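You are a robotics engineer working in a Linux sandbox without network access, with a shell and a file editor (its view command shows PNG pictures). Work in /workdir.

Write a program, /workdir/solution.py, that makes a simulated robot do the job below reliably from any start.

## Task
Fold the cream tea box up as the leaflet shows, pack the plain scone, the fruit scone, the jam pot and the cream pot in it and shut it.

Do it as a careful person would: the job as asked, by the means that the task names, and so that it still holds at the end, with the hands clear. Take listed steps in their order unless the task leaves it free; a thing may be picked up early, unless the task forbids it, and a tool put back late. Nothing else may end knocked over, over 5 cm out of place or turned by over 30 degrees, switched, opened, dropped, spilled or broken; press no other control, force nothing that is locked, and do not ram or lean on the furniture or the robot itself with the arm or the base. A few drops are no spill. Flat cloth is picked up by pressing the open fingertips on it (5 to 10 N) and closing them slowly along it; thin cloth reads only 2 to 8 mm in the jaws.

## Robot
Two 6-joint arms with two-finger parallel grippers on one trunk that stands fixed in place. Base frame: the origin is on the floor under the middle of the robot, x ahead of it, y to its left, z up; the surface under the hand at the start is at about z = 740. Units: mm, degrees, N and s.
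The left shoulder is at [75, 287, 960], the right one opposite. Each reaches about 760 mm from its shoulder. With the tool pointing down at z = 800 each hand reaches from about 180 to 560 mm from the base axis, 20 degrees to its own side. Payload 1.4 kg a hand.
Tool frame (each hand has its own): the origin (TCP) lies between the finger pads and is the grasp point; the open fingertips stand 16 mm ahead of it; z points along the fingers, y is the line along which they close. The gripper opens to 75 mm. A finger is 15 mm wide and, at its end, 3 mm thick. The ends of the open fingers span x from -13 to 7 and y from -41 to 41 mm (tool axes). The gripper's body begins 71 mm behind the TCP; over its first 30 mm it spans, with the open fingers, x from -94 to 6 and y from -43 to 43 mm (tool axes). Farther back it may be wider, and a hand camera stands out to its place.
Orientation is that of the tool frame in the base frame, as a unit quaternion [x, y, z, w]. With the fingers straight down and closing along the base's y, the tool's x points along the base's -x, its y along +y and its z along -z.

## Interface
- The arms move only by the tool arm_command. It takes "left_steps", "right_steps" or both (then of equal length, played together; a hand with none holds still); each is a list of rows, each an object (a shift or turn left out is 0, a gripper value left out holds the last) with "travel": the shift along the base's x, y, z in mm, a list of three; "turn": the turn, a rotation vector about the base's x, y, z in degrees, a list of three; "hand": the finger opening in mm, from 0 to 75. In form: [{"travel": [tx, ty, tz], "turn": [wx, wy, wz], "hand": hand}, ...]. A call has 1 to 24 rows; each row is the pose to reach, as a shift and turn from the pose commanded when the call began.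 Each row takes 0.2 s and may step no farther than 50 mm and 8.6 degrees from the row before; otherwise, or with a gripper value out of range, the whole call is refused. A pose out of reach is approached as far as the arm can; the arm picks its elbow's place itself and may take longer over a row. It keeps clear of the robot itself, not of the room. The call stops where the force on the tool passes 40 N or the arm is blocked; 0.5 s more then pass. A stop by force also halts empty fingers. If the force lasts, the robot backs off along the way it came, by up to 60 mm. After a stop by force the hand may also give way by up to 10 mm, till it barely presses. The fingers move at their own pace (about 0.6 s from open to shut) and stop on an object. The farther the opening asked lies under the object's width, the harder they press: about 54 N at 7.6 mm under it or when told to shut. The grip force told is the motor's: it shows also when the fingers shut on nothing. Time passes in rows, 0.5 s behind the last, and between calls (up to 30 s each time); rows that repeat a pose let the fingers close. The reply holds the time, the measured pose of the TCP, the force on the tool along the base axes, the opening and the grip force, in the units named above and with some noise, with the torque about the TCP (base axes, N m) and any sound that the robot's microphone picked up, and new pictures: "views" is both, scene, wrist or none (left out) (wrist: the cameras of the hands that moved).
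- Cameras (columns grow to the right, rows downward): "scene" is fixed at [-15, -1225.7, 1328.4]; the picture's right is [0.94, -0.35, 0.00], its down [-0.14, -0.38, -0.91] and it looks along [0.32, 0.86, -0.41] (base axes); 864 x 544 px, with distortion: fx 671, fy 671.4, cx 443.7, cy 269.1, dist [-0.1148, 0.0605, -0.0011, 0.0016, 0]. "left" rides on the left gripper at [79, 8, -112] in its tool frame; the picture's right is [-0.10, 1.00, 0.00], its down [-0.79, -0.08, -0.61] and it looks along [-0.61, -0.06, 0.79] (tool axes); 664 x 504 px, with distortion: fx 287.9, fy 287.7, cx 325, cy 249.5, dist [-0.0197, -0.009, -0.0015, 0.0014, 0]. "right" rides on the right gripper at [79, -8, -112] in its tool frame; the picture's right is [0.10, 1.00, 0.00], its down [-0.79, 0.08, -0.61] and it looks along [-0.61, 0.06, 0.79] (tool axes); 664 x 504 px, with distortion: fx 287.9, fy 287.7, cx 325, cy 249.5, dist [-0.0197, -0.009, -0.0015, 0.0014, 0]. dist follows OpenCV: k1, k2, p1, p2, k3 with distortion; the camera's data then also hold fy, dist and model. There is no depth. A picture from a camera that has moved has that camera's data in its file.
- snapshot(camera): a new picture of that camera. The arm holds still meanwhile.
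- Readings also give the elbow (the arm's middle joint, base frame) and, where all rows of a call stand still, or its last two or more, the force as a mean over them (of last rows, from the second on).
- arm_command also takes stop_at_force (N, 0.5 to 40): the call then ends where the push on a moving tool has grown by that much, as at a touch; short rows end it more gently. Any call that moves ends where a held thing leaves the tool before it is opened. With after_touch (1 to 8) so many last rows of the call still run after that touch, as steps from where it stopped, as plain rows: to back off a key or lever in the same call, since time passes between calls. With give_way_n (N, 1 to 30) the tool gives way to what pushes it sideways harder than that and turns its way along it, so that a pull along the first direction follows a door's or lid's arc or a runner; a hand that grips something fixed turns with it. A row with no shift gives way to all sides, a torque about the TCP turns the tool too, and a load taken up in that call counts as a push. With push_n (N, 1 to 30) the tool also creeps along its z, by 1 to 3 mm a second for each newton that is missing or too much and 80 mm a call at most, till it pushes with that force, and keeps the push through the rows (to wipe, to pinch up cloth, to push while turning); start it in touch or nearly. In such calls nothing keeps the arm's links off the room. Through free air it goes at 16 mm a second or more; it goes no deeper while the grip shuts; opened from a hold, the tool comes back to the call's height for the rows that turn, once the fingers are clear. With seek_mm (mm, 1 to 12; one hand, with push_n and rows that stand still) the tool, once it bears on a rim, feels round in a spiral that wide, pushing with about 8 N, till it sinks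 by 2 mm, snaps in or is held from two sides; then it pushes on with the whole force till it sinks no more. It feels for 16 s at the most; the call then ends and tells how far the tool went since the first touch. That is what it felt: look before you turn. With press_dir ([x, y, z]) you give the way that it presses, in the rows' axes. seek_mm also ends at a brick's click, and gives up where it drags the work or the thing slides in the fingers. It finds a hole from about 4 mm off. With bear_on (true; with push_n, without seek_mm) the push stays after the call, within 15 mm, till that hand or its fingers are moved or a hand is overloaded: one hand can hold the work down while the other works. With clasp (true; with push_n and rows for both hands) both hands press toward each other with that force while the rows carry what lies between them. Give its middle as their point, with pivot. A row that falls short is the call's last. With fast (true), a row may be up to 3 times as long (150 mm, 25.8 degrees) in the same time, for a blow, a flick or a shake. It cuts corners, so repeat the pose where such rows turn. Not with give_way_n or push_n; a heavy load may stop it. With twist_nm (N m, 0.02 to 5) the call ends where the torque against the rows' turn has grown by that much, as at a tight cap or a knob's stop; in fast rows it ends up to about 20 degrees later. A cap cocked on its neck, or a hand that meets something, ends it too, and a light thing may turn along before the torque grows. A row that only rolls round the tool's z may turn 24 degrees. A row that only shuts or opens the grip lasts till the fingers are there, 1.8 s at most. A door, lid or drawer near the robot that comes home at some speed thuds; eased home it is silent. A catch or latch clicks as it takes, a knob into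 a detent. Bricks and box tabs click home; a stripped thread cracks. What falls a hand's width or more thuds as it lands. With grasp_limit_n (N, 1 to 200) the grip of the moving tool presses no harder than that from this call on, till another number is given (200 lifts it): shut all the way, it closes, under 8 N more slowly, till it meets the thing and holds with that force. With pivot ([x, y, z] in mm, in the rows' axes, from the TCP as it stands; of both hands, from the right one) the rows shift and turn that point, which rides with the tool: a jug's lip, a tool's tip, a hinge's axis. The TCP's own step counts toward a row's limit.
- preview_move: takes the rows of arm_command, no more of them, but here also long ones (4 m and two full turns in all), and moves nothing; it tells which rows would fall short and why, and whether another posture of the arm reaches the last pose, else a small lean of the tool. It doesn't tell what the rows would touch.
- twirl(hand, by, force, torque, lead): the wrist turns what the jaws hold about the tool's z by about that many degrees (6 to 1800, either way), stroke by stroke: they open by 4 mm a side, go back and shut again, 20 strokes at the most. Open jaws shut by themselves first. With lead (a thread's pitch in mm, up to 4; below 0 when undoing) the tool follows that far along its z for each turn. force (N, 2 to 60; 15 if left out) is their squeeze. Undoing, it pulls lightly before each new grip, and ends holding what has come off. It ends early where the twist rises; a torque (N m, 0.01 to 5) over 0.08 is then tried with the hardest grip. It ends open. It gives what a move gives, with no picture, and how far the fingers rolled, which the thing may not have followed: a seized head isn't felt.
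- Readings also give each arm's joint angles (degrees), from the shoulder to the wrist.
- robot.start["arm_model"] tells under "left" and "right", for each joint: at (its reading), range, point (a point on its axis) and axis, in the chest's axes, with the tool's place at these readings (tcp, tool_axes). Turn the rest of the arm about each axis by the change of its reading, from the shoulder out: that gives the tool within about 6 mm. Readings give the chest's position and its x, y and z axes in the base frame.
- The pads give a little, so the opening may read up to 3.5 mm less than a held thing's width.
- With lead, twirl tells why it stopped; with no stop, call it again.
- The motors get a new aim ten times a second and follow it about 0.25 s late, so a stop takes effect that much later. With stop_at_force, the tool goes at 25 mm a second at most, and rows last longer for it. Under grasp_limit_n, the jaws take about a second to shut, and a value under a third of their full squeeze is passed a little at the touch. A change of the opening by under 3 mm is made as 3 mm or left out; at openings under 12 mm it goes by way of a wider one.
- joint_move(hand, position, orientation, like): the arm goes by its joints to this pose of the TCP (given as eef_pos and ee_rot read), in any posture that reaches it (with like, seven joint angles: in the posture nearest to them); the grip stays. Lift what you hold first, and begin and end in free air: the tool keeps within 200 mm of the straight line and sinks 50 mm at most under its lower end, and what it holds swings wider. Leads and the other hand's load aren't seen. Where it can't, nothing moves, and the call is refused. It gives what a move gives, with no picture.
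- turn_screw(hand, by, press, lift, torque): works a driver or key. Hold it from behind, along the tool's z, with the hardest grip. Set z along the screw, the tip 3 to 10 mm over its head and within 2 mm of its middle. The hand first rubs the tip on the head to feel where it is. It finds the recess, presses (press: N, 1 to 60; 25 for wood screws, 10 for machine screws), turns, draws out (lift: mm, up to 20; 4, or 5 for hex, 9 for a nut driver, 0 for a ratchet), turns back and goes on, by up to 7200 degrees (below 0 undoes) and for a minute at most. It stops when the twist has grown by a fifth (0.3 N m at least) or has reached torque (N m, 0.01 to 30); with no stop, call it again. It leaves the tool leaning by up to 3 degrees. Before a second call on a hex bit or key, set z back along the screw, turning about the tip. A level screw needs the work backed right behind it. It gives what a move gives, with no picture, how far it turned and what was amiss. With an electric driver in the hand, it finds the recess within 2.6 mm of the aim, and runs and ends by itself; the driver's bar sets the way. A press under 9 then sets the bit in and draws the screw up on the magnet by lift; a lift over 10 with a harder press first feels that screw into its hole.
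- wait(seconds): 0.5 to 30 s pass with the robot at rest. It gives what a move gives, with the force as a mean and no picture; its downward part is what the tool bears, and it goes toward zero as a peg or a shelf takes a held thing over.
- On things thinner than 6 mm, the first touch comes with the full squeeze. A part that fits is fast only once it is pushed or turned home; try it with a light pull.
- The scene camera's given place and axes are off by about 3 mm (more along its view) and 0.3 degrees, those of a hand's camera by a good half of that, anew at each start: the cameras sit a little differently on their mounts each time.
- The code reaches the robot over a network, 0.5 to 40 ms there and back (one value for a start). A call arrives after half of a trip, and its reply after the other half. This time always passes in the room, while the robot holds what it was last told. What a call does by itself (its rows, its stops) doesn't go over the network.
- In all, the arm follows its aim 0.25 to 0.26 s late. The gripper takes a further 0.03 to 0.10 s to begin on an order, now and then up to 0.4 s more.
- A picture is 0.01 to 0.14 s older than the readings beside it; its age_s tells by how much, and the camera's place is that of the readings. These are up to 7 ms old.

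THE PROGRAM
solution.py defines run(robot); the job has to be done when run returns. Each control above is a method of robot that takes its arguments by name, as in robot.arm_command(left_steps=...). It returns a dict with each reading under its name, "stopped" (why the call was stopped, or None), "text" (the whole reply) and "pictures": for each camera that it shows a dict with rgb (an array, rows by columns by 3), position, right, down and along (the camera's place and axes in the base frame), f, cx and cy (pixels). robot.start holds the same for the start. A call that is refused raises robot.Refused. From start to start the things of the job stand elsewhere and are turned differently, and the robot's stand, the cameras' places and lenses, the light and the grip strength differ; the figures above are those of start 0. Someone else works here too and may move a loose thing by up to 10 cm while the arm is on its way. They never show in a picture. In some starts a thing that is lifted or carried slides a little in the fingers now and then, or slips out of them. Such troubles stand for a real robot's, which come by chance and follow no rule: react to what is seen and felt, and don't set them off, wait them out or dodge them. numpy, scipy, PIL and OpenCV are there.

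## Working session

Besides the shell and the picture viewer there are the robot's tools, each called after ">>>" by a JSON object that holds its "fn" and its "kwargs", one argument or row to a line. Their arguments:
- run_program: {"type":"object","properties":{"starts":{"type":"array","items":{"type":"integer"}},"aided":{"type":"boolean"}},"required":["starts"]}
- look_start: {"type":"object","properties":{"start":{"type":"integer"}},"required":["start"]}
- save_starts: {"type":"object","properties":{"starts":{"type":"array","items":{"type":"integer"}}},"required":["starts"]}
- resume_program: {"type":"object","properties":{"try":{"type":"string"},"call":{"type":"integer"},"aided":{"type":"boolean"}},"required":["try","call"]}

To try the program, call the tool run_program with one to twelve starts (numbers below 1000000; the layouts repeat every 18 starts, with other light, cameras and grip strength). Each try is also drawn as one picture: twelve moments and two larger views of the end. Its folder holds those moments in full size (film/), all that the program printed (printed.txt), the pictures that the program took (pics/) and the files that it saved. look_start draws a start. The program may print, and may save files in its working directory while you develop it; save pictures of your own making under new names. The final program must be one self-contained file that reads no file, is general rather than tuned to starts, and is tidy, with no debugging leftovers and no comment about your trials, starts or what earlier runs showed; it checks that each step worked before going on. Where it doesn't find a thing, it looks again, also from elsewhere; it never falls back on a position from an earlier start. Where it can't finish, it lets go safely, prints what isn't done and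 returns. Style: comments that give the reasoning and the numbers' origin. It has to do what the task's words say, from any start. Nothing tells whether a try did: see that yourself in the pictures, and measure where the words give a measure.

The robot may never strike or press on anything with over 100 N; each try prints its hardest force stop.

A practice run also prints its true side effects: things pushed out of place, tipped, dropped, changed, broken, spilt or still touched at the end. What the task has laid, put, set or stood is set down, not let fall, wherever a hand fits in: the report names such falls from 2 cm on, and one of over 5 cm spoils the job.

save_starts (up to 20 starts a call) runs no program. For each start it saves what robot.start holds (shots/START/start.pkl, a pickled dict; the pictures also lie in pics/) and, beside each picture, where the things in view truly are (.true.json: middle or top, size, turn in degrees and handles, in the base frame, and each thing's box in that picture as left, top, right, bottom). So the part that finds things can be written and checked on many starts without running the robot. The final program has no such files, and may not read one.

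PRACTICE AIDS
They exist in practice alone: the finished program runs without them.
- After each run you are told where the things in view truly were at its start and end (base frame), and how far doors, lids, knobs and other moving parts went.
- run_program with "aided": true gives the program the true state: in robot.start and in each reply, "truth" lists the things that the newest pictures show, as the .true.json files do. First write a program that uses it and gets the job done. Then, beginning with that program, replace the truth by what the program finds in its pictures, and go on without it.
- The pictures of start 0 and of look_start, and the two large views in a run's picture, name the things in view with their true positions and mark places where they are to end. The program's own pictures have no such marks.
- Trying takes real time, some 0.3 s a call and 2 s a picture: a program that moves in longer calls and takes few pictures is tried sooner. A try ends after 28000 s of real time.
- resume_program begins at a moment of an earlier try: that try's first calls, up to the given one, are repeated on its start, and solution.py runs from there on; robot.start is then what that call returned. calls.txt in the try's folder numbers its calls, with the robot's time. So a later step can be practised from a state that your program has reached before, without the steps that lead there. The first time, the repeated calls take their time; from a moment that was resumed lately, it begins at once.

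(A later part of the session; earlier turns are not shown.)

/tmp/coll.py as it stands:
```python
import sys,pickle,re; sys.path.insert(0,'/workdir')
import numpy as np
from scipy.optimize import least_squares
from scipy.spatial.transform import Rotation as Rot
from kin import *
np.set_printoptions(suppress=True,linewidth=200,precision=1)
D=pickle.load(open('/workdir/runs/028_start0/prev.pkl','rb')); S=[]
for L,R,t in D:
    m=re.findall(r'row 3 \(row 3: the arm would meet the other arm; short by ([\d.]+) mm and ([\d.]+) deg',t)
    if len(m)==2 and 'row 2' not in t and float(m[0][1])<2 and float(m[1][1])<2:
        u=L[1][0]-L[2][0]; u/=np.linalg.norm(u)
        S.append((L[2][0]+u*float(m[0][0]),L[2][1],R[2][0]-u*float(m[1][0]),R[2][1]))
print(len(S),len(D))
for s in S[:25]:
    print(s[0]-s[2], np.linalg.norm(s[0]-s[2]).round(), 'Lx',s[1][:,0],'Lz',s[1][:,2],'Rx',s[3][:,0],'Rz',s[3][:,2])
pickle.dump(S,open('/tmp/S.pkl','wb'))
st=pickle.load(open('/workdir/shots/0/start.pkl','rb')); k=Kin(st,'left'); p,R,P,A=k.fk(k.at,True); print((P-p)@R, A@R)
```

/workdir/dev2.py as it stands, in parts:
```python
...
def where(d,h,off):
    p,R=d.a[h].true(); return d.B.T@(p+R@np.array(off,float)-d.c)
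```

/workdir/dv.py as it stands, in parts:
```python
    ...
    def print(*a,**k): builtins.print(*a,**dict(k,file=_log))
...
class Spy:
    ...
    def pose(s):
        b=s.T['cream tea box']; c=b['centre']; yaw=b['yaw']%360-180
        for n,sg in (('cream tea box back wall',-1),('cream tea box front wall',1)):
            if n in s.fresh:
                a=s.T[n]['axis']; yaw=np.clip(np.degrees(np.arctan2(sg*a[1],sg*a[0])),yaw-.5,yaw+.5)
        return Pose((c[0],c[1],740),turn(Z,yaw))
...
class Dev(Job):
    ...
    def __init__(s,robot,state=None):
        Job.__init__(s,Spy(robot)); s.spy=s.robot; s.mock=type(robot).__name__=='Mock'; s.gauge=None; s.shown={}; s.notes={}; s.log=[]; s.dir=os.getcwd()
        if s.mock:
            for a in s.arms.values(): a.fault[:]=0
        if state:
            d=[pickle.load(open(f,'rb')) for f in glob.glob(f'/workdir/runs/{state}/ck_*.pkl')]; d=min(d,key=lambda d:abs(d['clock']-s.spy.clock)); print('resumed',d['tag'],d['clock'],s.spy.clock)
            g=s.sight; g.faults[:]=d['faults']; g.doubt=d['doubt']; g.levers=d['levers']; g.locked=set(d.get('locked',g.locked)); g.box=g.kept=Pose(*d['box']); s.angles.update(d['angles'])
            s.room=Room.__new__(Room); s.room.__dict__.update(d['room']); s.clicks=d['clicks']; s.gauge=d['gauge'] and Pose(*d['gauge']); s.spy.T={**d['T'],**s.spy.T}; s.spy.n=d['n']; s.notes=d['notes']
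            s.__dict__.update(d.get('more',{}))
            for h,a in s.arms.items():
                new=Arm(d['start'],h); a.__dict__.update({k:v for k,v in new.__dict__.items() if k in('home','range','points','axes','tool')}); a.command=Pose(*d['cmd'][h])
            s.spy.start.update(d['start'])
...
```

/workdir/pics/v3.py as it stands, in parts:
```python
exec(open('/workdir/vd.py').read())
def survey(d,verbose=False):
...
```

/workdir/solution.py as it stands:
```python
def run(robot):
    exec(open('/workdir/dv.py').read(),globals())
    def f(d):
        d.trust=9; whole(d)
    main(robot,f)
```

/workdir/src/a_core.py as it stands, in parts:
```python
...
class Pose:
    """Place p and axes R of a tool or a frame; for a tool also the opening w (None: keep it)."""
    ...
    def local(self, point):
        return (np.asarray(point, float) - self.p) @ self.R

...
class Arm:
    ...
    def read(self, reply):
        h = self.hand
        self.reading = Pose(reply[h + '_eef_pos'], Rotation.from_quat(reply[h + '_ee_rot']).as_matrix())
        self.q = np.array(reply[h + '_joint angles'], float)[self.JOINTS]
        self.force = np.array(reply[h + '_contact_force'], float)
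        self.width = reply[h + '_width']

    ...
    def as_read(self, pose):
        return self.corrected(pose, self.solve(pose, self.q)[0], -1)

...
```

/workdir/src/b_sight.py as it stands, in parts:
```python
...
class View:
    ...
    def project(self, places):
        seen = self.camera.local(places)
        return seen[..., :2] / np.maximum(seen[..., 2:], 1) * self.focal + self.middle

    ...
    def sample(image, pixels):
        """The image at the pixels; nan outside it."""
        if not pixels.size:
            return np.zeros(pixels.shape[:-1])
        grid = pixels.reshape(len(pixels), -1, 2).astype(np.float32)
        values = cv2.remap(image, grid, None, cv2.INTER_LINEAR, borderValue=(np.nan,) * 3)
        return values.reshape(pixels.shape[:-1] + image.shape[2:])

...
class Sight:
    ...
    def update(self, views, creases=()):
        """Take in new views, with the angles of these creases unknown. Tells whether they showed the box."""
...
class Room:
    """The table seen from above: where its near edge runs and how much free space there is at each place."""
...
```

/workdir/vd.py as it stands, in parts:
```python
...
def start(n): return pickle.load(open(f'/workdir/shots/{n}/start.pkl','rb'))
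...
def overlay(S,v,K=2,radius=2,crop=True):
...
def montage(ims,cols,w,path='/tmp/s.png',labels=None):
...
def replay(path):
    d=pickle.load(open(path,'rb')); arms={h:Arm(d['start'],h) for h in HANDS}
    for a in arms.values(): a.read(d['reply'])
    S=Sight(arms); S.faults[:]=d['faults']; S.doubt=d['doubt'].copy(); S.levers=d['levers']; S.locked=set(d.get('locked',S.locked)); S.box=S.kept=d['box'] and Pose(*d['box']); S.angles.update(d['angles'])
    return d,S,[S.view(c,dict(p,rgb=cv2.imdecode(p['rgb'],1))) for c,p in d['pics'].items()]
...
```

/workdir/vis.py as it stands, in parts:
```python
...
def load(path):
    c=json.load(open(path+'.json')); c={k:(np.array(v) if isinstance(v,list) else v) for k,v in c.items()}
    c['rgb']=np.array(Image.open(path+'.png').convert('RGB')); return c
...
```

View /tmp/s.png

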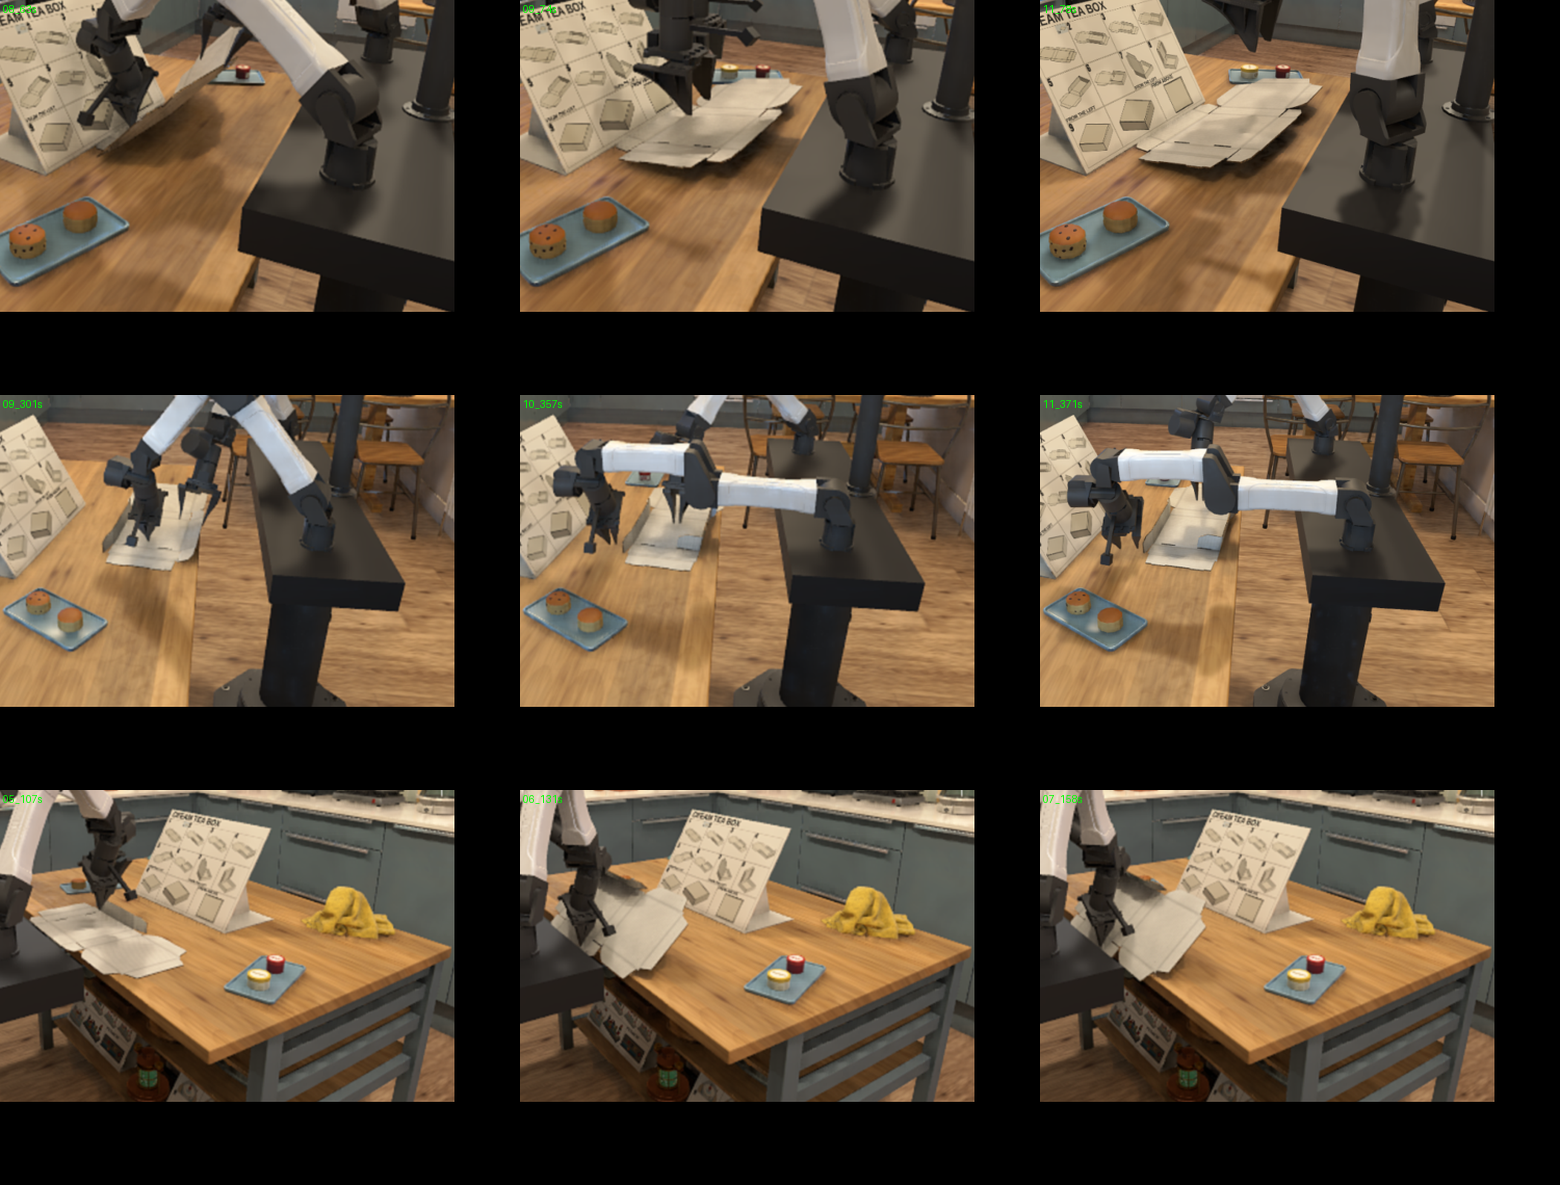

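```bash
cd /workdir; cat feas.py mock.py; python3 lg.py 081_start113 12 70 | cut -c1-1800
```

```text
# clearances of each op over box poses, kinematics only: python3 feas.py op,op "x,y,yaw ..."   (also the recorder for the preview oracle)
import sys,pickle,glob
if 'Job' not in globals():
    for _f in sorted(glob.glob('/workdir/src/*.py')): exec(compile(open(_f).read(),_f,'exec'))
class Fake:
    start=pickle.load(open('/workdir/shots/0/start.pkl','rb')); Refused=Trouble
class Rec(Job):
    def __init__(s,x,y,yaw):
        Job.__init__(s,Fake()); s.sight.release(Pose((x,y,740),turn(Z,yaw))); s.path=[]; s.w=dict(left=75,right=75)
        for h,a in s.arms.items(): a.fault[:]=0; a.command=a.reading=Pose((330,330*SIGN[h],900),DOWN)
    def place(s,hand,spot,R,point=TIP,width=None,force=None):
        p=Job.place(s,hand,spot,R,point,width,force)
        if force is not None: p.nominal=(s.box.tool(spot,R,point,width),s.box.R@force)
        return p
    def move(s,goals,**k):
        goals={h:g if isinstance(g,list) else [g] for h,g in goals.items()}
        for i in range(max(map(len,goals.values()))):
            for h,g in goals.items():
                p=g[min(i,len(g)-1)]; a=s.arms[h]; a.command=p; a.reading,F=getattr(p,'nominal',(p,0*Z)); a.force=-F+3*Z*(F[2]<-5)
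                if p.w is not None: s.w[h]=p.w
                if not hasattr(p,'nominal'): a.force=Z*max(0,(740-p.at(TIP)[2])*1.6)
            s.path.append({h:(a.command if h in goals else a.reading).opened(s.w[h]) for h,a in s.arms.items()})
    def travel(s,goals,**k): s.move({h:g[0] if isinstance(g,list) else g for h,g in goals.items()})
    def look(s,*a,**k): return True
    def lay(s,*a,**k): pass
    def wait(s,seconds): pass
    def grip(s,hand,width,limit=200): s.w[hand]=max(width,3); s.clicks=2; return width
    def work(s,what,done,act,*c,tries=4):
        for i in range(tries):
            if not done(): s.angles.update(act(i) or {})
def grab(name,*key):
    "the op as the job calls it"
    def f(r):
        out=[]; g=getattr(Job,name)
        for n in('peel','sweep','tip','ears','nudge','roll','seat','lift_lid','raise_wall'): setattr(r,n,(lambda n:lambda *a,**k:(out.append((a,k)) if n==name else None,setattr(r,'clicks',2*(n in('roll','seat') or r.clicks>0)))[0])(n))
        r.inspect=lambda *a:None
        r.fold_sides(); r.angles['far side']=r.angles['near side']=80; r.fold_front(); r.fold_back_ears(); r.fold_wings(); r.fold_flap(); r.angles['back wall']=0; r.fold_back()
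        r.clicks=0; r.angles.update({'back wall':20,'lid':0}); a,k=out[key[0] if key else 0]; g(r,*a,**k)
    return f
OPS=dict(peel=grab('peel'),swF=grab('sweep',0),tipN=grab('tip',0),swN=grab('sweep',1),earsF=grab('ears',0),tipFW=grab('tip',1),nudF=grab('nudge',0),nudN=grab('nudge',2),roll=grab('roll'),seat=grab('seat'),earsB=grab('ears',1),
         tipRW=grab('tip',2),swRW=grab('sweep',2),tipLW=grab('tip',3),swLW=grab('sweep',3),tipFL=grab('tip',4),swFL=grab('sweep',4),lift=grab('lift_lid'),up=grab('raise_wall'))
def record(op,box): r=Rec(*box); OPS[op](r); return r.path
def margins(path):
    import coll
    arms=Rec(0,0,0).arms; ap=tr=99; jm=(99,''); q={h:None for h in HANDS}
    for i,g in enumerate(path):
        for h in HANDS:
            coll.W[h]=g[h].w; q[h],m=arms[h].solve(g[h],q[h]); R=arms[h].range
            j=np.minimum(q[h]-R[:,0],R[:,1]-q[h]).argmin(); jm=min(jm,(m,f'{h[0]}{j+1}@{i}'))
            if g[h].p[0]<330: tr=min(tr,coll.trunk(h,g[h].p,g[h].R))
        ap=min(ap,coll.apart((g['left'].p,g['left'].R),(g['right'].p,g['right'].R)))
    return f'{ap:3.0f}/{tr:2.0f}/{jm[0]:3.0f}{jm[1] if jm[0]<8 else ""}'.ljust(17)
if __name__=='__main__':
    boxes=[tuple(map(float,b.split(','))) for b in sys.argv[2].split()]; print('      ',*[str(tuple(map(int,b))).replace(' ','').ljust(17) for b in boxes])
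    for op in (OPS if sys.argv[1]=='all' else sys.argv[1].split(',')): print(op.ljust(6),*[margins(record(op,b)) for b in boxes])
# kinematics-only stand-in for the robot: python3 mock.py [x y yaw]
import sys,pickle,json,runpy,numpy as np
sys.path.insert(0,'/workdir')
from scipy.spatial.transform import Rotation as Rot
import coll
from kin import J
class Refused(Exception): pass
class Mock:
    Refused=Refused
    def __init__(s,box,start=0):
        s.start=pickle.load(open(f'/workdir/shots/{start}/start.pkl','rb')); s.t=0; s.box=box; s.actual={}
        s.P={h:(np.array(s.start[h+'_eef_pos']),Rot.from_quat(s.start[h+'_ee_rot']).as_matrix()) for h in coll.K}; s.w={h:75 for h in coll.K}; s.start['truth']=s.truth(); s.worst=[99,99,99]
    def truth(s): return [dict(name='cream tea box',centre=[s.box[0],s.box[1],741],yaw=s.box[2]+180,tilt=0)]
    def play(s,kw,real):
        H=[h for h in s.P if h+'_steps' in kw]; n=len(kw[H[0]+'_steps']); assert 1<=n<=24 and all(len(kw[h+'_steps'])==n for h in H)
        last=dict(s.P); worst=[99,99,99]; bad=''
        for i in range(n):
            g=dict(last)
            for h in H:
                r=kw[h+'_steps'][i]; g[h]=(s.P[h][0]+r.get('travel',0),Rot.from_rotvec(r.get('turn',[0,0,0]),degrees=True).as_matrix()@s.P[h][1])
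                if real and 'hand' in r: s.w[h]=r['hand']; assert 0<=r['hand']<=75
                coll.W[h]=r.get('hand',s.w[h] if i==0 else coll.W[h])
            rv={h:Rot.from_matrix(g[h][1]@last[h][1].T).as_rotvec() for h in g}
            d=max(np.linalg.norm(g[h][0]-last[h][0]) for h in g); a=np.degrees(max(np.linalg.norm(v) for v in rv.values()))
            if real and (d>50 or a>8.6): raise Refused('step')
            m=int(max(d/25,a/12))+1
            for j in range(1,m+1):
                p={h:(last[h][0]+(g[h][0]-last[h][0])*j/m,Rot.from_rotvec(rv[h]*j/m).as_matrix()@last[h][1]) for h in g}
                v=[coll.apart(p['left'],p['right']),min(coll.trunk(h,*p[h]) for h in H)+5,min(coll.margin(h,*p[h]) for h in H)]
                worst=np.minimum(worst,v)
                if not bad and min(v)<0: bad=f"row {i+1} apart/trunk/margin {np.round(v)} at "+' '.join(f'{h}{p[h][0].round()}' for h in p)
            last=g
        if real: s.P=last; s.t+=n*.2+.5; s.worst=np.minimum(s.worst,worst)
        return bad
    def reply(s,text=''):
        r=dict(stopped=None,text=text,clock=s.t,truth=s.truth(),pictures={})
        for h,(p,R) in s.P.items():
            F=[0,0,max(0,(740-(p+16*R[:,2])[2])*1.6)]
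            if s.actual.get(h): a,F=s.actual[h]; p,R=a.p,a.R
            q=np.zeros(7); q[J]=coll.K[h].ik(p,R)[0]
            r.update({h+'_eef_pos':p,h+'_ee_rot':Rot.from_matrix(R).as_quat(),h+'_joint angles':q,h+'_width':s.w[h],h+'_torque':[0,0,0],h+'_contact_force':F,h+'_grip_force':0})
        return r
    def arm_command(s,**kw): b=s.play(kw,True); return s.reply(b and 'MOCK '+b)
    def preview_move(s,**kw): b=s.play(kw,False); return dict(text=b and 'would fall short '+b,stopped=None)
    def wait(s,seconds): s.t+=seconds; return s.reply()
    def snapshot(s,camera): return s.reply()
if __name__=='__main__':
    m=Mock([float(x) for x in sys.argv[1:4]] or (443,8,-3.4)); runpy.run_path('solution.py')['run'](m); print('worst',np.round(m.worst),'time',m.t)
12 survey (481,-118) 4.8 edge 249 [-1.5 -0.1 2.1] [1.3 0.3 -0.7] | 12 PEEL | 12 SLIDE [400 8] | ! 17 ['stopped in row 22 (right hand): FORCE 40 N | ! 21 pv ['left: row 3, 4 (joint 4 at its end; 6.0 mm and 1.0 degrees; no clear posture reaches the last pose from here; it does with the tool turne | ! 22 pv ['left: row 5, 6 (joint 4 at its end; 8.0 mm and 0.0 degrees; no clear posture reaches the last pose from here; it does with the tool turne | ! 23 pv ['left: row 5, 6 (joint 4 at its end; 7.0 mm and 0.0 degrees; no clear posture reaches the last pose from here; it does with the tool turne | ! 25 pv ['left: row 3, 4 (joint 4 at its end; 38.0 mm and 1.0 degrees; no clear posture reaches the last pose from here; it does with the tool turn | ! 26 pv ['left: row 4, 5, 6 (joint 4 at its end; 34.0 mm and 1.0 degrees; no clear posture reaches the last pose from here; it does with the tool t | ! 27 pv ['left: row 5, 6 (joint 4 at its end; 52.0 mm and 0.0 degrees; no clear posture reaches the last pose from here; it does with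 the tool turn | ! 28 pv ['left: row 5, 6 (joint 4 at its end; 55.0 mm and 0.0 degrees; no clear posture reaches the last pose from here; it does with the tool turn | 31 i [90 79 89] (435,-51) 1.8 | 31 PEEL | 31 SLIDE [400 8] | 42 i [88 82] (406,-8) 0.3 FL=3/1? | floor -1.8 | held LS=27 BW=8 | held LS=46 BW=10 | 69 i [91 87] (408,-9) 0.0 LS=16/18 LBE=4/0 LW=5/1 | 69 SWEEP left 43 16 146 4
```

```bash
cd /workdir; cat oracle.py; cat coll.py | head -60; python3 - <<'E'
import pickle
d=pickle.load(open('shots/0/start.pkl','rb')); print(d['arm_model']['left'])
E
```

```text
# asks the robot's preview about recorded paths; exec'd from solution.py with OPSEL, BOXES
exec(open('/workdir/dv.py').read(),globals()); exec(open('/workdir/feas.py').read().split("if __name__")[0],globals())
def oracle(robot,ops,boxes):
    b=Body(robot)
    for a in b.arms.values(): a.fault=np.zeros(22)
    b.move({h:Pose((350,230*SIGN[h],950),turn(Z,-40*SIGN[h])@DOWN) for h in HANDS},step=40,twist=8)
    print('      ',*[str(x).replace(' ','').ljust(15) for x in boxes])
    for op in ops or OPS:
        out=[]
        for box in boxes:
            path=record(op,box); res=''
            for k in range(0,len(path),22):
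                part=[{h:p.shifted(50*Z) for h,p in path[0].items()}]+path[k:k+23]
                t=robot.preview_move(**{h+'_steps':b.rows(h,[g[h] for g in part]) for h in HANDS})['text']
                for h,rows,why,mm in re.findall(r'(\w+) hand would fall short: row ([\d, ]+) \(row \d+: ([^;]*); short by ([\d.]+)',t):
                    rows=[int(r)+k-2 for r in rows.split(',') if int(r)>(2 if k else 1)]
                    why='arm' if 'other arm' in why else 'j'+why[6] if why.startswith('joint') else 'pos' if 'posture' in why else why[-5:]
                    if rows and not res: res=f'{h[0]}{rows[0]}-{rows[-1]}{why}{float(mm):.0f}'
            out.append((res or '.').ljust(15))
        print(op.ljust(6),*out)
import numpy as np,pickle
from kin import Kin
st=pickle.load(open('/workdir/shots/0/start.pkl','rb')); K={h:Kin(st,h) for h in('left','right')}
X=np.array([[0, 104, 12, -137, 12], [0, 88, -25, -127, 1], [0, 94, 35, -105, 10], [0, 77, -21, -86, 6], [0, 45, -10, -101, 5], [0, 49, -5, -139, 5], [0, 13, -1, -129, 3], [0, 24, -89, -94, 8], [0, -20, -12, -87, 5], [0, -6, 36, -86, -1], [0, -53, -58, -81, 8], [0, -58, -4, -82, 5], [0, -46, 55, -90, 5], [0, -98, -55, -87, 8], [0, -103, -10, -95, 9], [0, -94, 68, -76, 6], [0, 9, -43, 4, 7], [0, -8, 24, 5, 6], [0, 3, -37, -36, 8], [0, -4, 10, -22, 1], [0, -27, -37, -46, 7], [0, -30, 42, -52, 7], [0, -94, -44, -36, 9], [0, -81, 46, -49, 13], [1, -8, 26, 12, 11], [1, 3, -1, 21, 6], [1, -4, -5, 58, 4], [2, 61, 1, -9, 28], [2, 23, 5, -37, 23], [2, -14, 11, -57, 29], [2, 12, 28, -71, 24], [2, -2, -20, -104, 22], [3, 39, -7, 16, 30], [3, 64, -11, 11, 26], [3, 136, 23, 12, 35]],float); fi=X[:,0].astype(int)
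def frames(h,p,R):
    q,_,_=K[h].ik(p,R); _,_,P,A=K[h].fk(q,True); m=1 if h=='left' else -1
    a=P[4]+A[4]*((P[5]-P[4])@A[4]); ax=A[4]*np.sign((P[4]-a)@A[4]); y=np.cross(R[:,2],ax); y/=np.linalg.norm(y)
    up=np.cross(ax,A[3]); up*=np.sign(up@(P[3]-a)); f=(P[2]-P[3])/np.linalg.norm(P[2]-P[3])
    return [np.c_[R*[1,m,1],p],np.c_[ax,y*m,R[:,2],a],np.c_[ax,np.cross(ax,up)*m,-up,a],np.c_[f,np.cross(f,np.cross([0,0,1],f))/np.linalg.norm(np.cross([0,0,1],f)),np.cross([0,0,1],f)*m/np.linalg.norm(np.cross([0,0,1],f)),P[3]]]

W={'left':75,'right':75}
def balls(h,p,R):
    P=X[:,1:4].copy(); k=(fi==0)&(P[:,0]<30)&(np.abs(P[:,1])>20)
    P[k,1]=np.sign(P[k,1])*np.maximum(np.abs(P[k,1])-(75-W[h])/2,np.where(P[k,2]<-70,np.minimum(45,np.abs(P[k,1])),0))
    return np.einsum('nij,nj->ni',np.array(frames(h,p,R))[fi],np.c_[P,np.ones(len(X))])
def apart(L,R): a,b=balls('left',*L[:2]),balls('right',*R[:2]); return (np.linalg.norm(a[:,None]-b[None],axis=2)-X[:,4][:,None]-X[:,4]).min()
def trunk(h,p,R): c=balls(h,p,R); return (np.linalg.norm(np.maximum(np.c_[c[:,0]-140,c[:,2]-920,830-c[:,2]],0),axis=1)-X[:,4]).min()
def margin(h,p,R): q,e,m=K[h].ik(p,R); return m if e<1 else -e
{'at': [41.21, 11.44, 0.0, 84.94, 83.65, 90.17, 41.04], 'range': [[-148.0, 173.0], [-88.0, 118.0], [0.0, 0.0], [2.0, 175.0], [-88.0, 88.0], [2.0, 178.0], [-118.0, 118.0]], 'point': [[60.0, 300.0, -40.9], [75.0, 286.8, 0.0], [75.0, 286.8, 0.0], [114.4, 252.3, 258.8], [302.6, 87.5, 291.2], [332.3, 61.5, 217.1], [302.7, 87.6, 181.9]], 'axis': [[0.0, 0.0, -1.0], [0.6588, 0.7523, 0.0], [0.0, 0.0, 0.0], [0.6588, 0.7523, 0.0], [0.6588, 0.7523, 0.0], [0.7523, -0.6588, -0.0005], [-0.0016, -0.0025, 1.0]], 'slides': [False, False, False, False, False, False, False], 'tcp': [258.9, 88.1, 50.8], 'tool_axes': [[-1.0, 0.003, -0.0016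], [0.003, 1.0, 0.0025], [0.0016, 0.0025, -1.0]]}
```

```bash
cd /workdir; python3 - <<'E'
s=open('feas.py').read()
s=s.replace("ap=tr=99; jm=(99,'');","ap=tr=99; el=(999,''); jm=(99,'');")
s=s.replace("""            j=np.minimum(q[h]-R[:,0],R[:,1]-q[h]).argmin(); jm=min(jm,(m,f'{h[0]}{j+1}@{i}'))""","""            mm=np.minimum(q[h]-R[:,0],R[:,1]-q[h]); mm[2]=99; j=mm.argmin(); jm=min(jm,(mm[j],f'{h[0]}{j+1}@{i}')); el=min(el,(q[h][2] if m>0 else m,f'{h[0]}{i}'))
            if m<0: q[h]=None""")
s=s.replace("""return f'{ap:3.0f}/{tr:2.0f}/{jm[0]:3.0f}{jm[1] if jm[0]<8 else ""}'.ljust(17)""","""return f'{ap:3.0f}/{tr:2.0f}/{el[0]:.0f}{el[1] if el[0]<35 else ""}{f"/{jm[0]:.0f}"+jm[1] if jm[0]<8 else ""}'.ljust(17)""")
open('feas.py','w').write(s)
E
python3 feas.py all "380,25,0 397,25,0 415,25,0 435,25,0 397,-30,0 397,80,0 380,-30,0 380,80,0"
```

```text
       (380,25,0)        (397,25,0)        (415,25,0)        (435,25,0)        (397,-30,0)       (397,80,0)        (380,-30,0)       (380,80,0)       
peel    64/17/80          60/34/74          55/52/65          49/72/55          67/34/66          58/34/75          69/17/73          63/17/82        
swF      5/99/65           4/99/56           3/99/44           3/99/-1l0/7l4@0   2/99/46           5/99/61           3/99/57           5/99/70        
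tipN    16/56/87          16/72/81          17/90/74          17/99/65          18/72/74          17/73/86          17/56/80          17/57/92        
swN     12/32/112         12/49/108         12/67/103         12/87/97          11/49/101         13/49/112         11/32/105         13/32/117       
earsF    9/46/66           9/60/56          10/76/43          10/99/-3l23/-4l4@23   9/59/50          10/65/58           9/46/60          10/48/67        
tipFW   22/73/86          22/90/82          22/99/78          22/99/73          22/90/97          22/90/63          22/73/100         22/73/67        
nudF    24/99/77          24/99/70          24/99/61          24/99/49          24/99/61          24/99/75          24/99/69          24/99/82        
nudN    26/64/105         26/82/101         26/99/96          26/99/90          26/82/108         26/82/91          26/64/112         26/64/96        
roll     1/99/91           1/99/85           1/99/79           1/99/72           1/99/75           1/99/92           1/99/81           1/99/97        
seat    99/99/95          99/99/90          99/99/85          99/99/79          99/99/78          99/99/100         99/99/83          99/99/104       
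earsB    7/46/60           7/59/50           7/75/34r0         7/99/-13r0/1r4@8   8/61/56           7/60/33r0         8/47/66           7/47/48        
tipRW   99/68/86          99/85/80          99/99/73          99/99/64          99/91/70          99/80/85          99/74/76          99/63/91        
swRW    24/46/71          24/63/65          24/81/57          24/99/47          27/63/39/8r6@6    21/63/80          27/46/48/6r6@6    21/46/85        
tipLW   99/73/75          99/90/68          99/99/59          99/99/47/3l4@10   99/90/57          99/90/75          99/73/65          99/73/81        
swLW     8/99/71           8/99/62           9/99/52           9/99/34r0/4r4@6   7/99/58          11/99/64           6/99/67          11/99/72        
tipFL   99/73/73          99/90/69          99/99/64          99/99/58          99/90/45          99/90/85          99/73/51          99/73/88        
swFL    28/99/81          27/99/76          27/99/70          26/99/62          26/99/56          28/99/90          27/99/62          28/99/94        
lift    49/81/108         49/98/104         49/99/99          49/99/93          49/98/95          49/98/96          49/81/100         49/81/100       
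up      33/99/85          33/99/80          33/99/73          33/99/65          33/99/68          33/99/71          33/99/74          33/99/77        
```

```bash
cd /workdir; cat > /tmp/v2.py <<'E'
exec(open('/workdir/vd.py').read())
for r in sorted(glob.glob('/workdir/runs/081_*')):
    fs=sorted(glob.glob(r+'/look_*.pkl'))
    for f in (fs[3],fs[min(len(fs)-1,14)]):
        d,S,V=replay(f); t=d['T']['cream tea box']['centre']; g=Pose(*d['gauge'])
        out=[]
        for h in HANDS:
            p=Pose((400,25,765),DOWN); out.append(S.arms[h].as_read(p).p-p.p)
        print(r[-3:],f[-8:-4],'mine-true',(g.at((400,25,740))-(400,25,740))[:2],round(g.yaw,1),'read-mine',*out)
E
python3 /tmp/v2.py
```

```text
110 0016 mine-true [-14.06   2.95] 0.7 read-mine [ 11.32 -14.66   1.29] [ 7.97  3.43 -1.67]
110 0097 mine-true [-14.06   2.95] 0.7 read-mine [  9.82 -13.4    1.85] [9.61 3.97 2.8 ]
112 0016 mine-true [8.96 2.83] 0.6 read-mine [-9.42  2.3   0.65] [ -7.61 -14.17   1.4 ]
112 0109 mine-true [8.96 2.83] 0.6 read-mine [-7.91  1.13 -0.04] [ -6.47 -12.77   1.88]
113 0016 mine-true [-6.65  5.81] 1.4 read-mine [ 6.43 -9.07  1.15] [ 0.44 -9.26 -2.9 ]
113 0120 mine-true [-6.65  5.81] 1.4 read-mine [ 0.28 -8.11  2.05] [ 2.56 -7.04  1.63]
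115 0016 mine-true [-9.25  1.72] 0.2 read-mine [  9.63 -10.7    2.59] [8.34 0.03 2.84]
115 0056 mine-true [-9.25  1.72] 0.2 read-mine [ 8.04 -9.52  1.61] [7.98 1.57 1.92]
116 0016 mine-true [-4.63 -4.61] -1.0 read-mine [ 2.68 16.97  0.43] [ 3.52 18.02  2.85]
116 0122 mine-true [-4.63 -4.61] -1.0 read-mine [ 3.77 16.76  1.9 ] [-3.55 21.23  1.53]
123 0016 mine-true [-1.39 -0.22] 0.1 read-mine [1.31 1.62 1.09] [ 0.01 -1.83  2.26]
123 0093 mine-true [-1.39 -0.22] 0.1 read-mine [0.8  0.7  1.19] [-1.16  0.58  2.  ]
```

```bash
cd /workdir; cat > /tmp/v3.py <<'E'
exec(open('/workdir/vd.py').read())
def survey(r):
    fs=sorted(glob.glob(r+'/look_*.pkl')); ck=pickle.load(open(sorted(glob.glob(r+'/ck_*.pkl'))[0],'rb')); views=[]
    for f in fs:
        d,S,V=replay(f)
        if d['n']>ck['n']: break
        S.faults[:]=ck['faults']; S.doubt=ck['doubt'].copy(); S.box=S.kept=Pose(*ck['box'])
        for v in V: v.aim(S.faults)
        S.fit(V,(4,2),learn=False); views+=V
    S.box=Pose(*ck['box']); return S,views,ck
if __name__=='__main__':
  ims=[]
  for n in sys.argv[1:]:
    S,views,ck=survey('/workdir/runs/'+n); R=Room(S,views); print(n,R.edge,ck['room']['edge'])
    grid=np.stack(np.meshgrid(R.XS,R.YS,TABLE,indexing='ij'),-1)[:,:,0]
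    for v in views[:3]+views[4:]:
        im=np.nan_to_num(v.sample(v.rgb,v.project(grid))).astype(np.uint8); 
        im[(R.free>0)&(R.free<=3.5)]=(255,0,0); ims.append(im[::-1,::-1][:,60:-60].copy())
    ims.append(np.zeros_like(ims[-1]))
  montage(ims,3,500)
E
python3 /tmp/v3.py 081_start116 081_start115
```

```text
081_start116 303 0
081_start115 0 0
```

View /tmp/s.png

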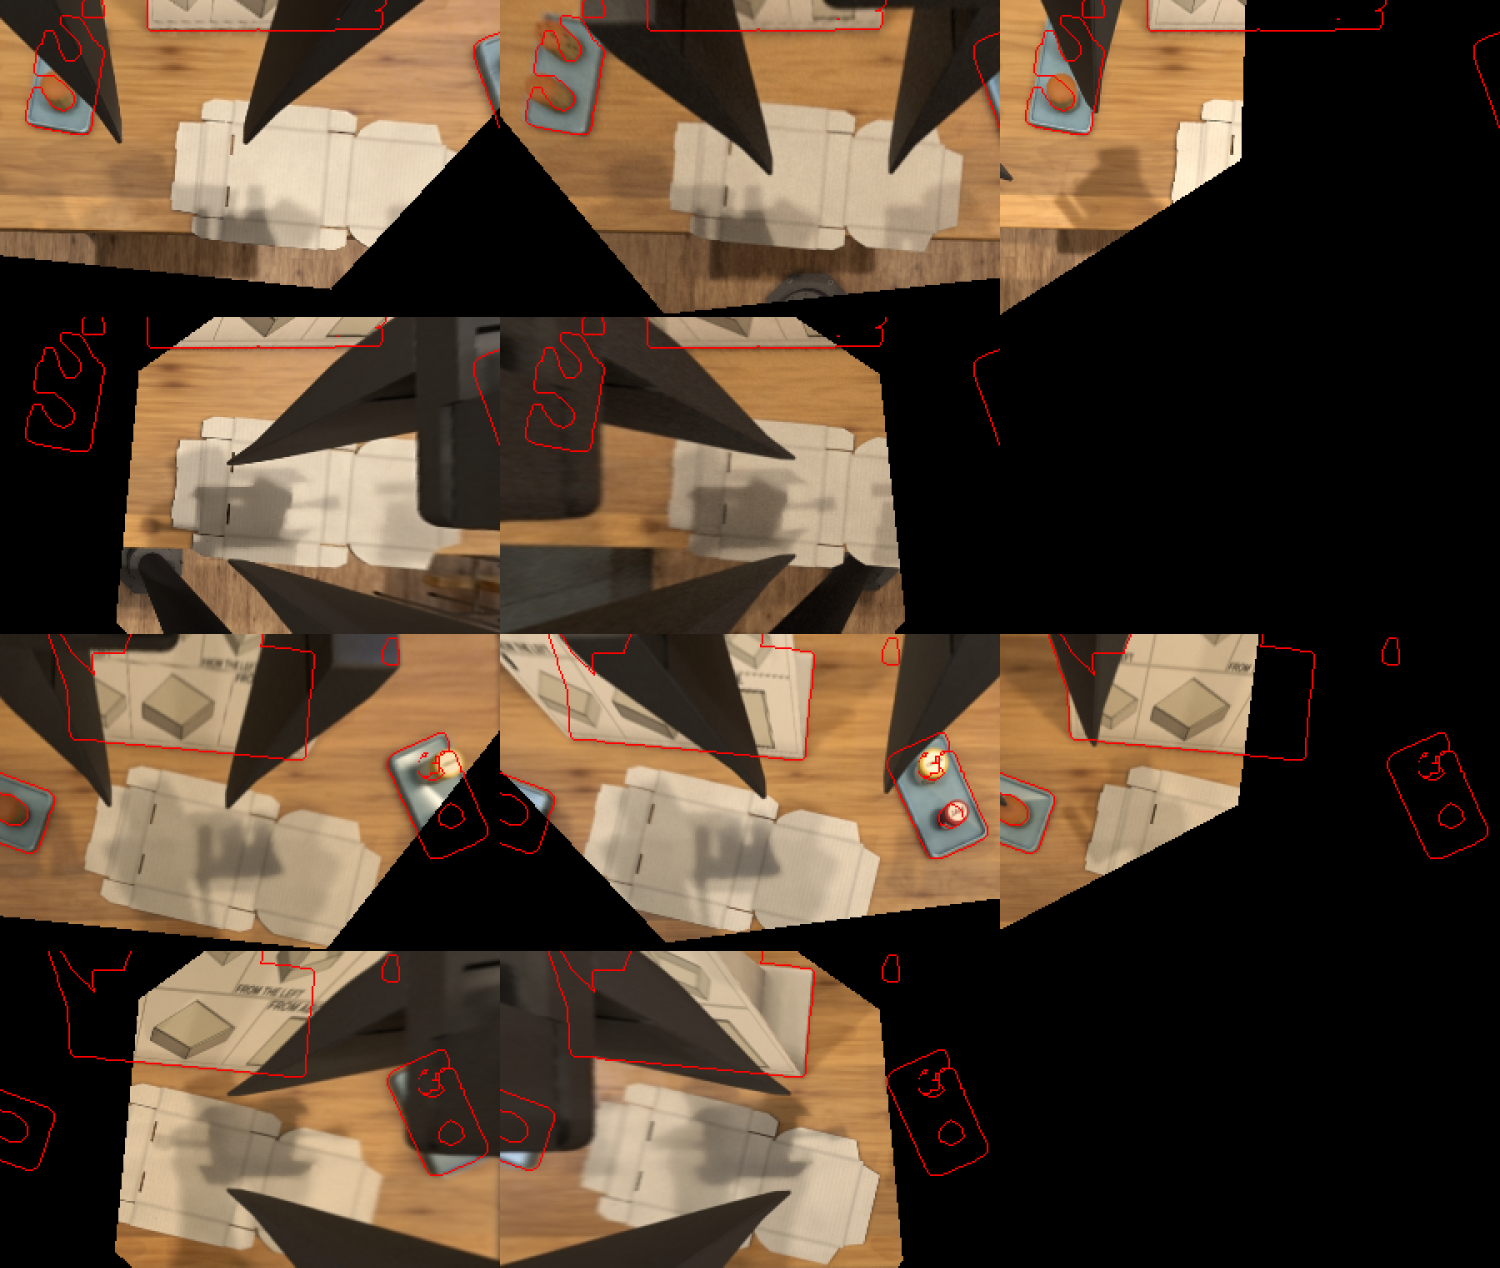

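```bash
cd /workdir; sed -n 13,24p runs/081_start113/calls.txt | cut -c1-260; ls runs/081_start113/film | tr '\n' ' '; cat > /tmp/v4.py <<'E'
exec(open('/workdir/vd.py').read())
ims=[]
for f in ('0016','0031'):
    d,S,V=replay(f'/workdir/runs/081_start113/look_{f}.pkl'); S.update(V,()); print(S.box.p,S.box.yaw,[(h,S.box.local(a.pose.at(TIP)),a.q) for h,a in S.arms.items()])
    ims+=[overlay(S,v,crop=False) for v in V]
montage(ims,3,500)
E
python3 /tmp/v4.py
```

```text
13 13.2 s preview_move
14 16.8 s arm_command
15 16.8 s snapshot
16 16.8 s snapshot
17 22.1 s arm_command
18 23.2 s arm_command
19 24.3 s arm_command
20 26.0 s arm_command
21 26.1 s preview_move
22 26.1 s preview_move
23 26.2 s preview_move
24 26.2 s preview_move
00_0s.png 01_26s.png 02_55s.png 03_89s.png 04_124s.png 05_161s.png 06_214s.png 07_279s.png 08_346s.png 09_461s.png 10_573s.png 11_680s.png [ 483.11 -119.74  740.  ] 4.198155037208507 [('left', array([ -3.02, 159.1 ,  27.62]), array([31.6, 59.8, 58. , 53.7, 91.7, 32.5])), ('right', array([ -10.9 , -203.29,   25.71]), array([-4.3, 56.4, 67.2, 58. , 88.6, -1.7]))]
[435.49 -52.25 740.  ] 1.8164930152039231 [('left', array([-19.6 , 178.83,  46.98]), array([ 23.9,  33.6, 101.4,  32.7,  89.1,  26.5])), ('right', array([ -21.49, -181.88,   48.72]), array([10.3, 37.8, 95.2, 45.2, 93.5, 10.2]))]
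```

View /tmp/s.png

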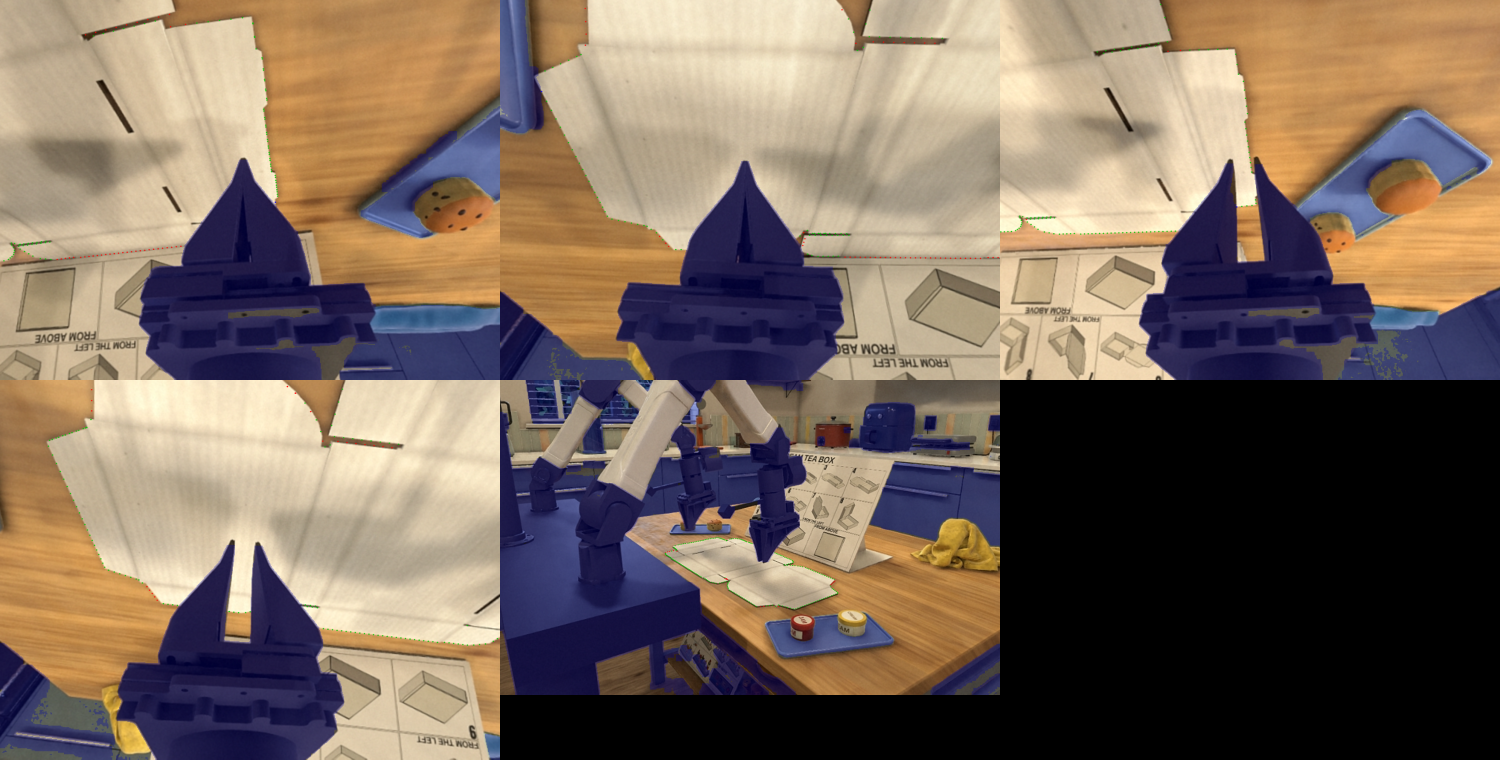

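```bash
cd /workdir; cat > /tmp/v5.py <<'E'
exec(open('/tmp/v3.py').read().split("if __name__")[0])
runs=[r for r in sorted(glob.glob('/workdir/runs/07[2-9]_*')+glob.glob('/workdir/runs/08*')) if glob.glob(r+'/ck_001*.pkl') and glob.glob(r+'/look_0004.pkl')]
XS,YS=Room.XS,Room.YS; grid=np.stack(np.meshgrid(XS,YS,TABLE,indexing='ij'),-1)[:,:,0]; data={}
for r in runs:
    S,views,ck=survey(r); g=Pose(*ck['gauge']); G=[]
    for view in views:
        pixels=view.project(grid); tint=view.sample(np.where(view.dark,np.nan,view.tint).astype(np.float32),pixels)
        red,_,blue=np.moveaxis(view.sample(view.rgb,pixels),2,0); G.append(np.where(tint<1.45,np.log(np.maximum(red-blue,5)),np.nan))
    data[r.split('/')[-1]]=(np.array(G),S.box.p[0],g.at((250,0,740))[0]-250,g.yaw)
pickle.dump(data,open('/tmp/edge.pkl','wb'))
E
python3 /tmp/v5.py; cat > /tmp/v6.py <<'E'
exec(open('/workdir/vd.py').read())
XS,YS=Room.XS,Room.YS
for k,(G,bx,dx,yaw) in pickle.load(open('/tmp/edge.pkl','rb')).items():
    out=[]
    for ym,n,c in ((300,2,60),(450,2,60),(450,3,60),(450,4,100)):
        g=G[:,:,np.abs(YS)<ym]; L=g.shape[1]
        rises=np.concatenate(list((sum(g[:,n+i:L-n+i]-g[:,n-i:L-n-i] for i in range(1,n+1))/n).clip(-.5,.5)),1)[XS[n:-n]<bx]
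        rise=np.nansum(rises,1)/(np.isfinite(rises).sum(1)+c); i=rise.argmax(); rest=rise[np.abs(np.arange(len(rise))-i)>7]
        out.append(f'{XS[i+n]-dx:.0f} {rise[i]:.2f}/{rest.max():.2f}')
    print(k,f'{yaw:.1f}',*out,sep='   ')
E
python3 /tmp/v6.py
```

```text
072_start0   -0.8   256 0.40/0.07   256 0.39/0.06   256 0.41/0.06   256 0.40/0.06
072_start13   0.4   254 0.30/0.04   254 0.36/0.04   254 0.38/0.04   254 0.34/0.04
072_start4   0.5   303 0.34/0.05   303 0.36/0.04   306 0.37/0.05   306 0.36/0.04
074_start12   0.5   206 0.25/0.10   206 0.32/0.04   206 0.32/0.05   206 0.27/0.06
074_start2   0.6   304 0.33/0.03   304 0.32/0.03   304 0.40/0.03   304 0.39/0.04
074_start7   0.3   318 0.04/0.02   315 0.03/0.02   315 0.03/0.02   315 0.02/0.01
077_start109   -0.2   255 0.34/0.04   255 0.37/0.06   255 0.37/0.06   255 0.35/0.06
077_start110   0.6   305 0.27/0.04   305 0.28/0.04   305 0.34/0.04   305 0.34/0.05
077_start113   1.3   255 0.34/0.05   255 0.28/0.05   255 0.35/0.06   255 0.36/0.06
078_start110   0.7   304 0.27/0.04   304 0.28/0.04   304 0.34/0.04   304 0.34/0.05
078_start113   1.4   255 0.33/0.05   255 0.27/0.05   255 0.35/0.06   255 0.36/0.06
078_start116   -1.0   308 0.33/0.05   308 0.26/0.04   308 0.29/0.05   308 0.28/0.04
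078_start119   0.0   305 0.26/0.09   302 0.30/0.07   305 0.32/0.07   305 0.31/0.07
078_start123   0.1   205 0.23/0.05   205 0.27/0.03   205 0.27/0.03   208 0.23/0.02
079_start123   0.0   205 0.24/0.05   205 0.27/0.03   205 0.27/0.03   205 0.22/0.02
081_start110   0.7   305 0.26/0.04   305 0.27/0.03   305 0.33/0.05   305 0.33/0.05
081_start112   0.6   303 0.30/0.04   303 0.33/0.04   303 0.33/0.04   303 0.32/0.04
081_start113   1.4   255 0.33/0.05   255 0.27/0.05   255 0.34/0.06   255 0.36/0.06
081_start115   0.2   318 0.04/0.03   315 0.04/0.03   168 0.04/0.04   315 0.04/0.03
081_start116   -1.0   308 0.34/0.05   311 0.26/0.04   311 0.29/0.05   308 0.27/0.04
081_start123   0.1   205 0.24/0.04   205 0.27/0.04   205 0.27/0.03   205 0.22/0.03
```

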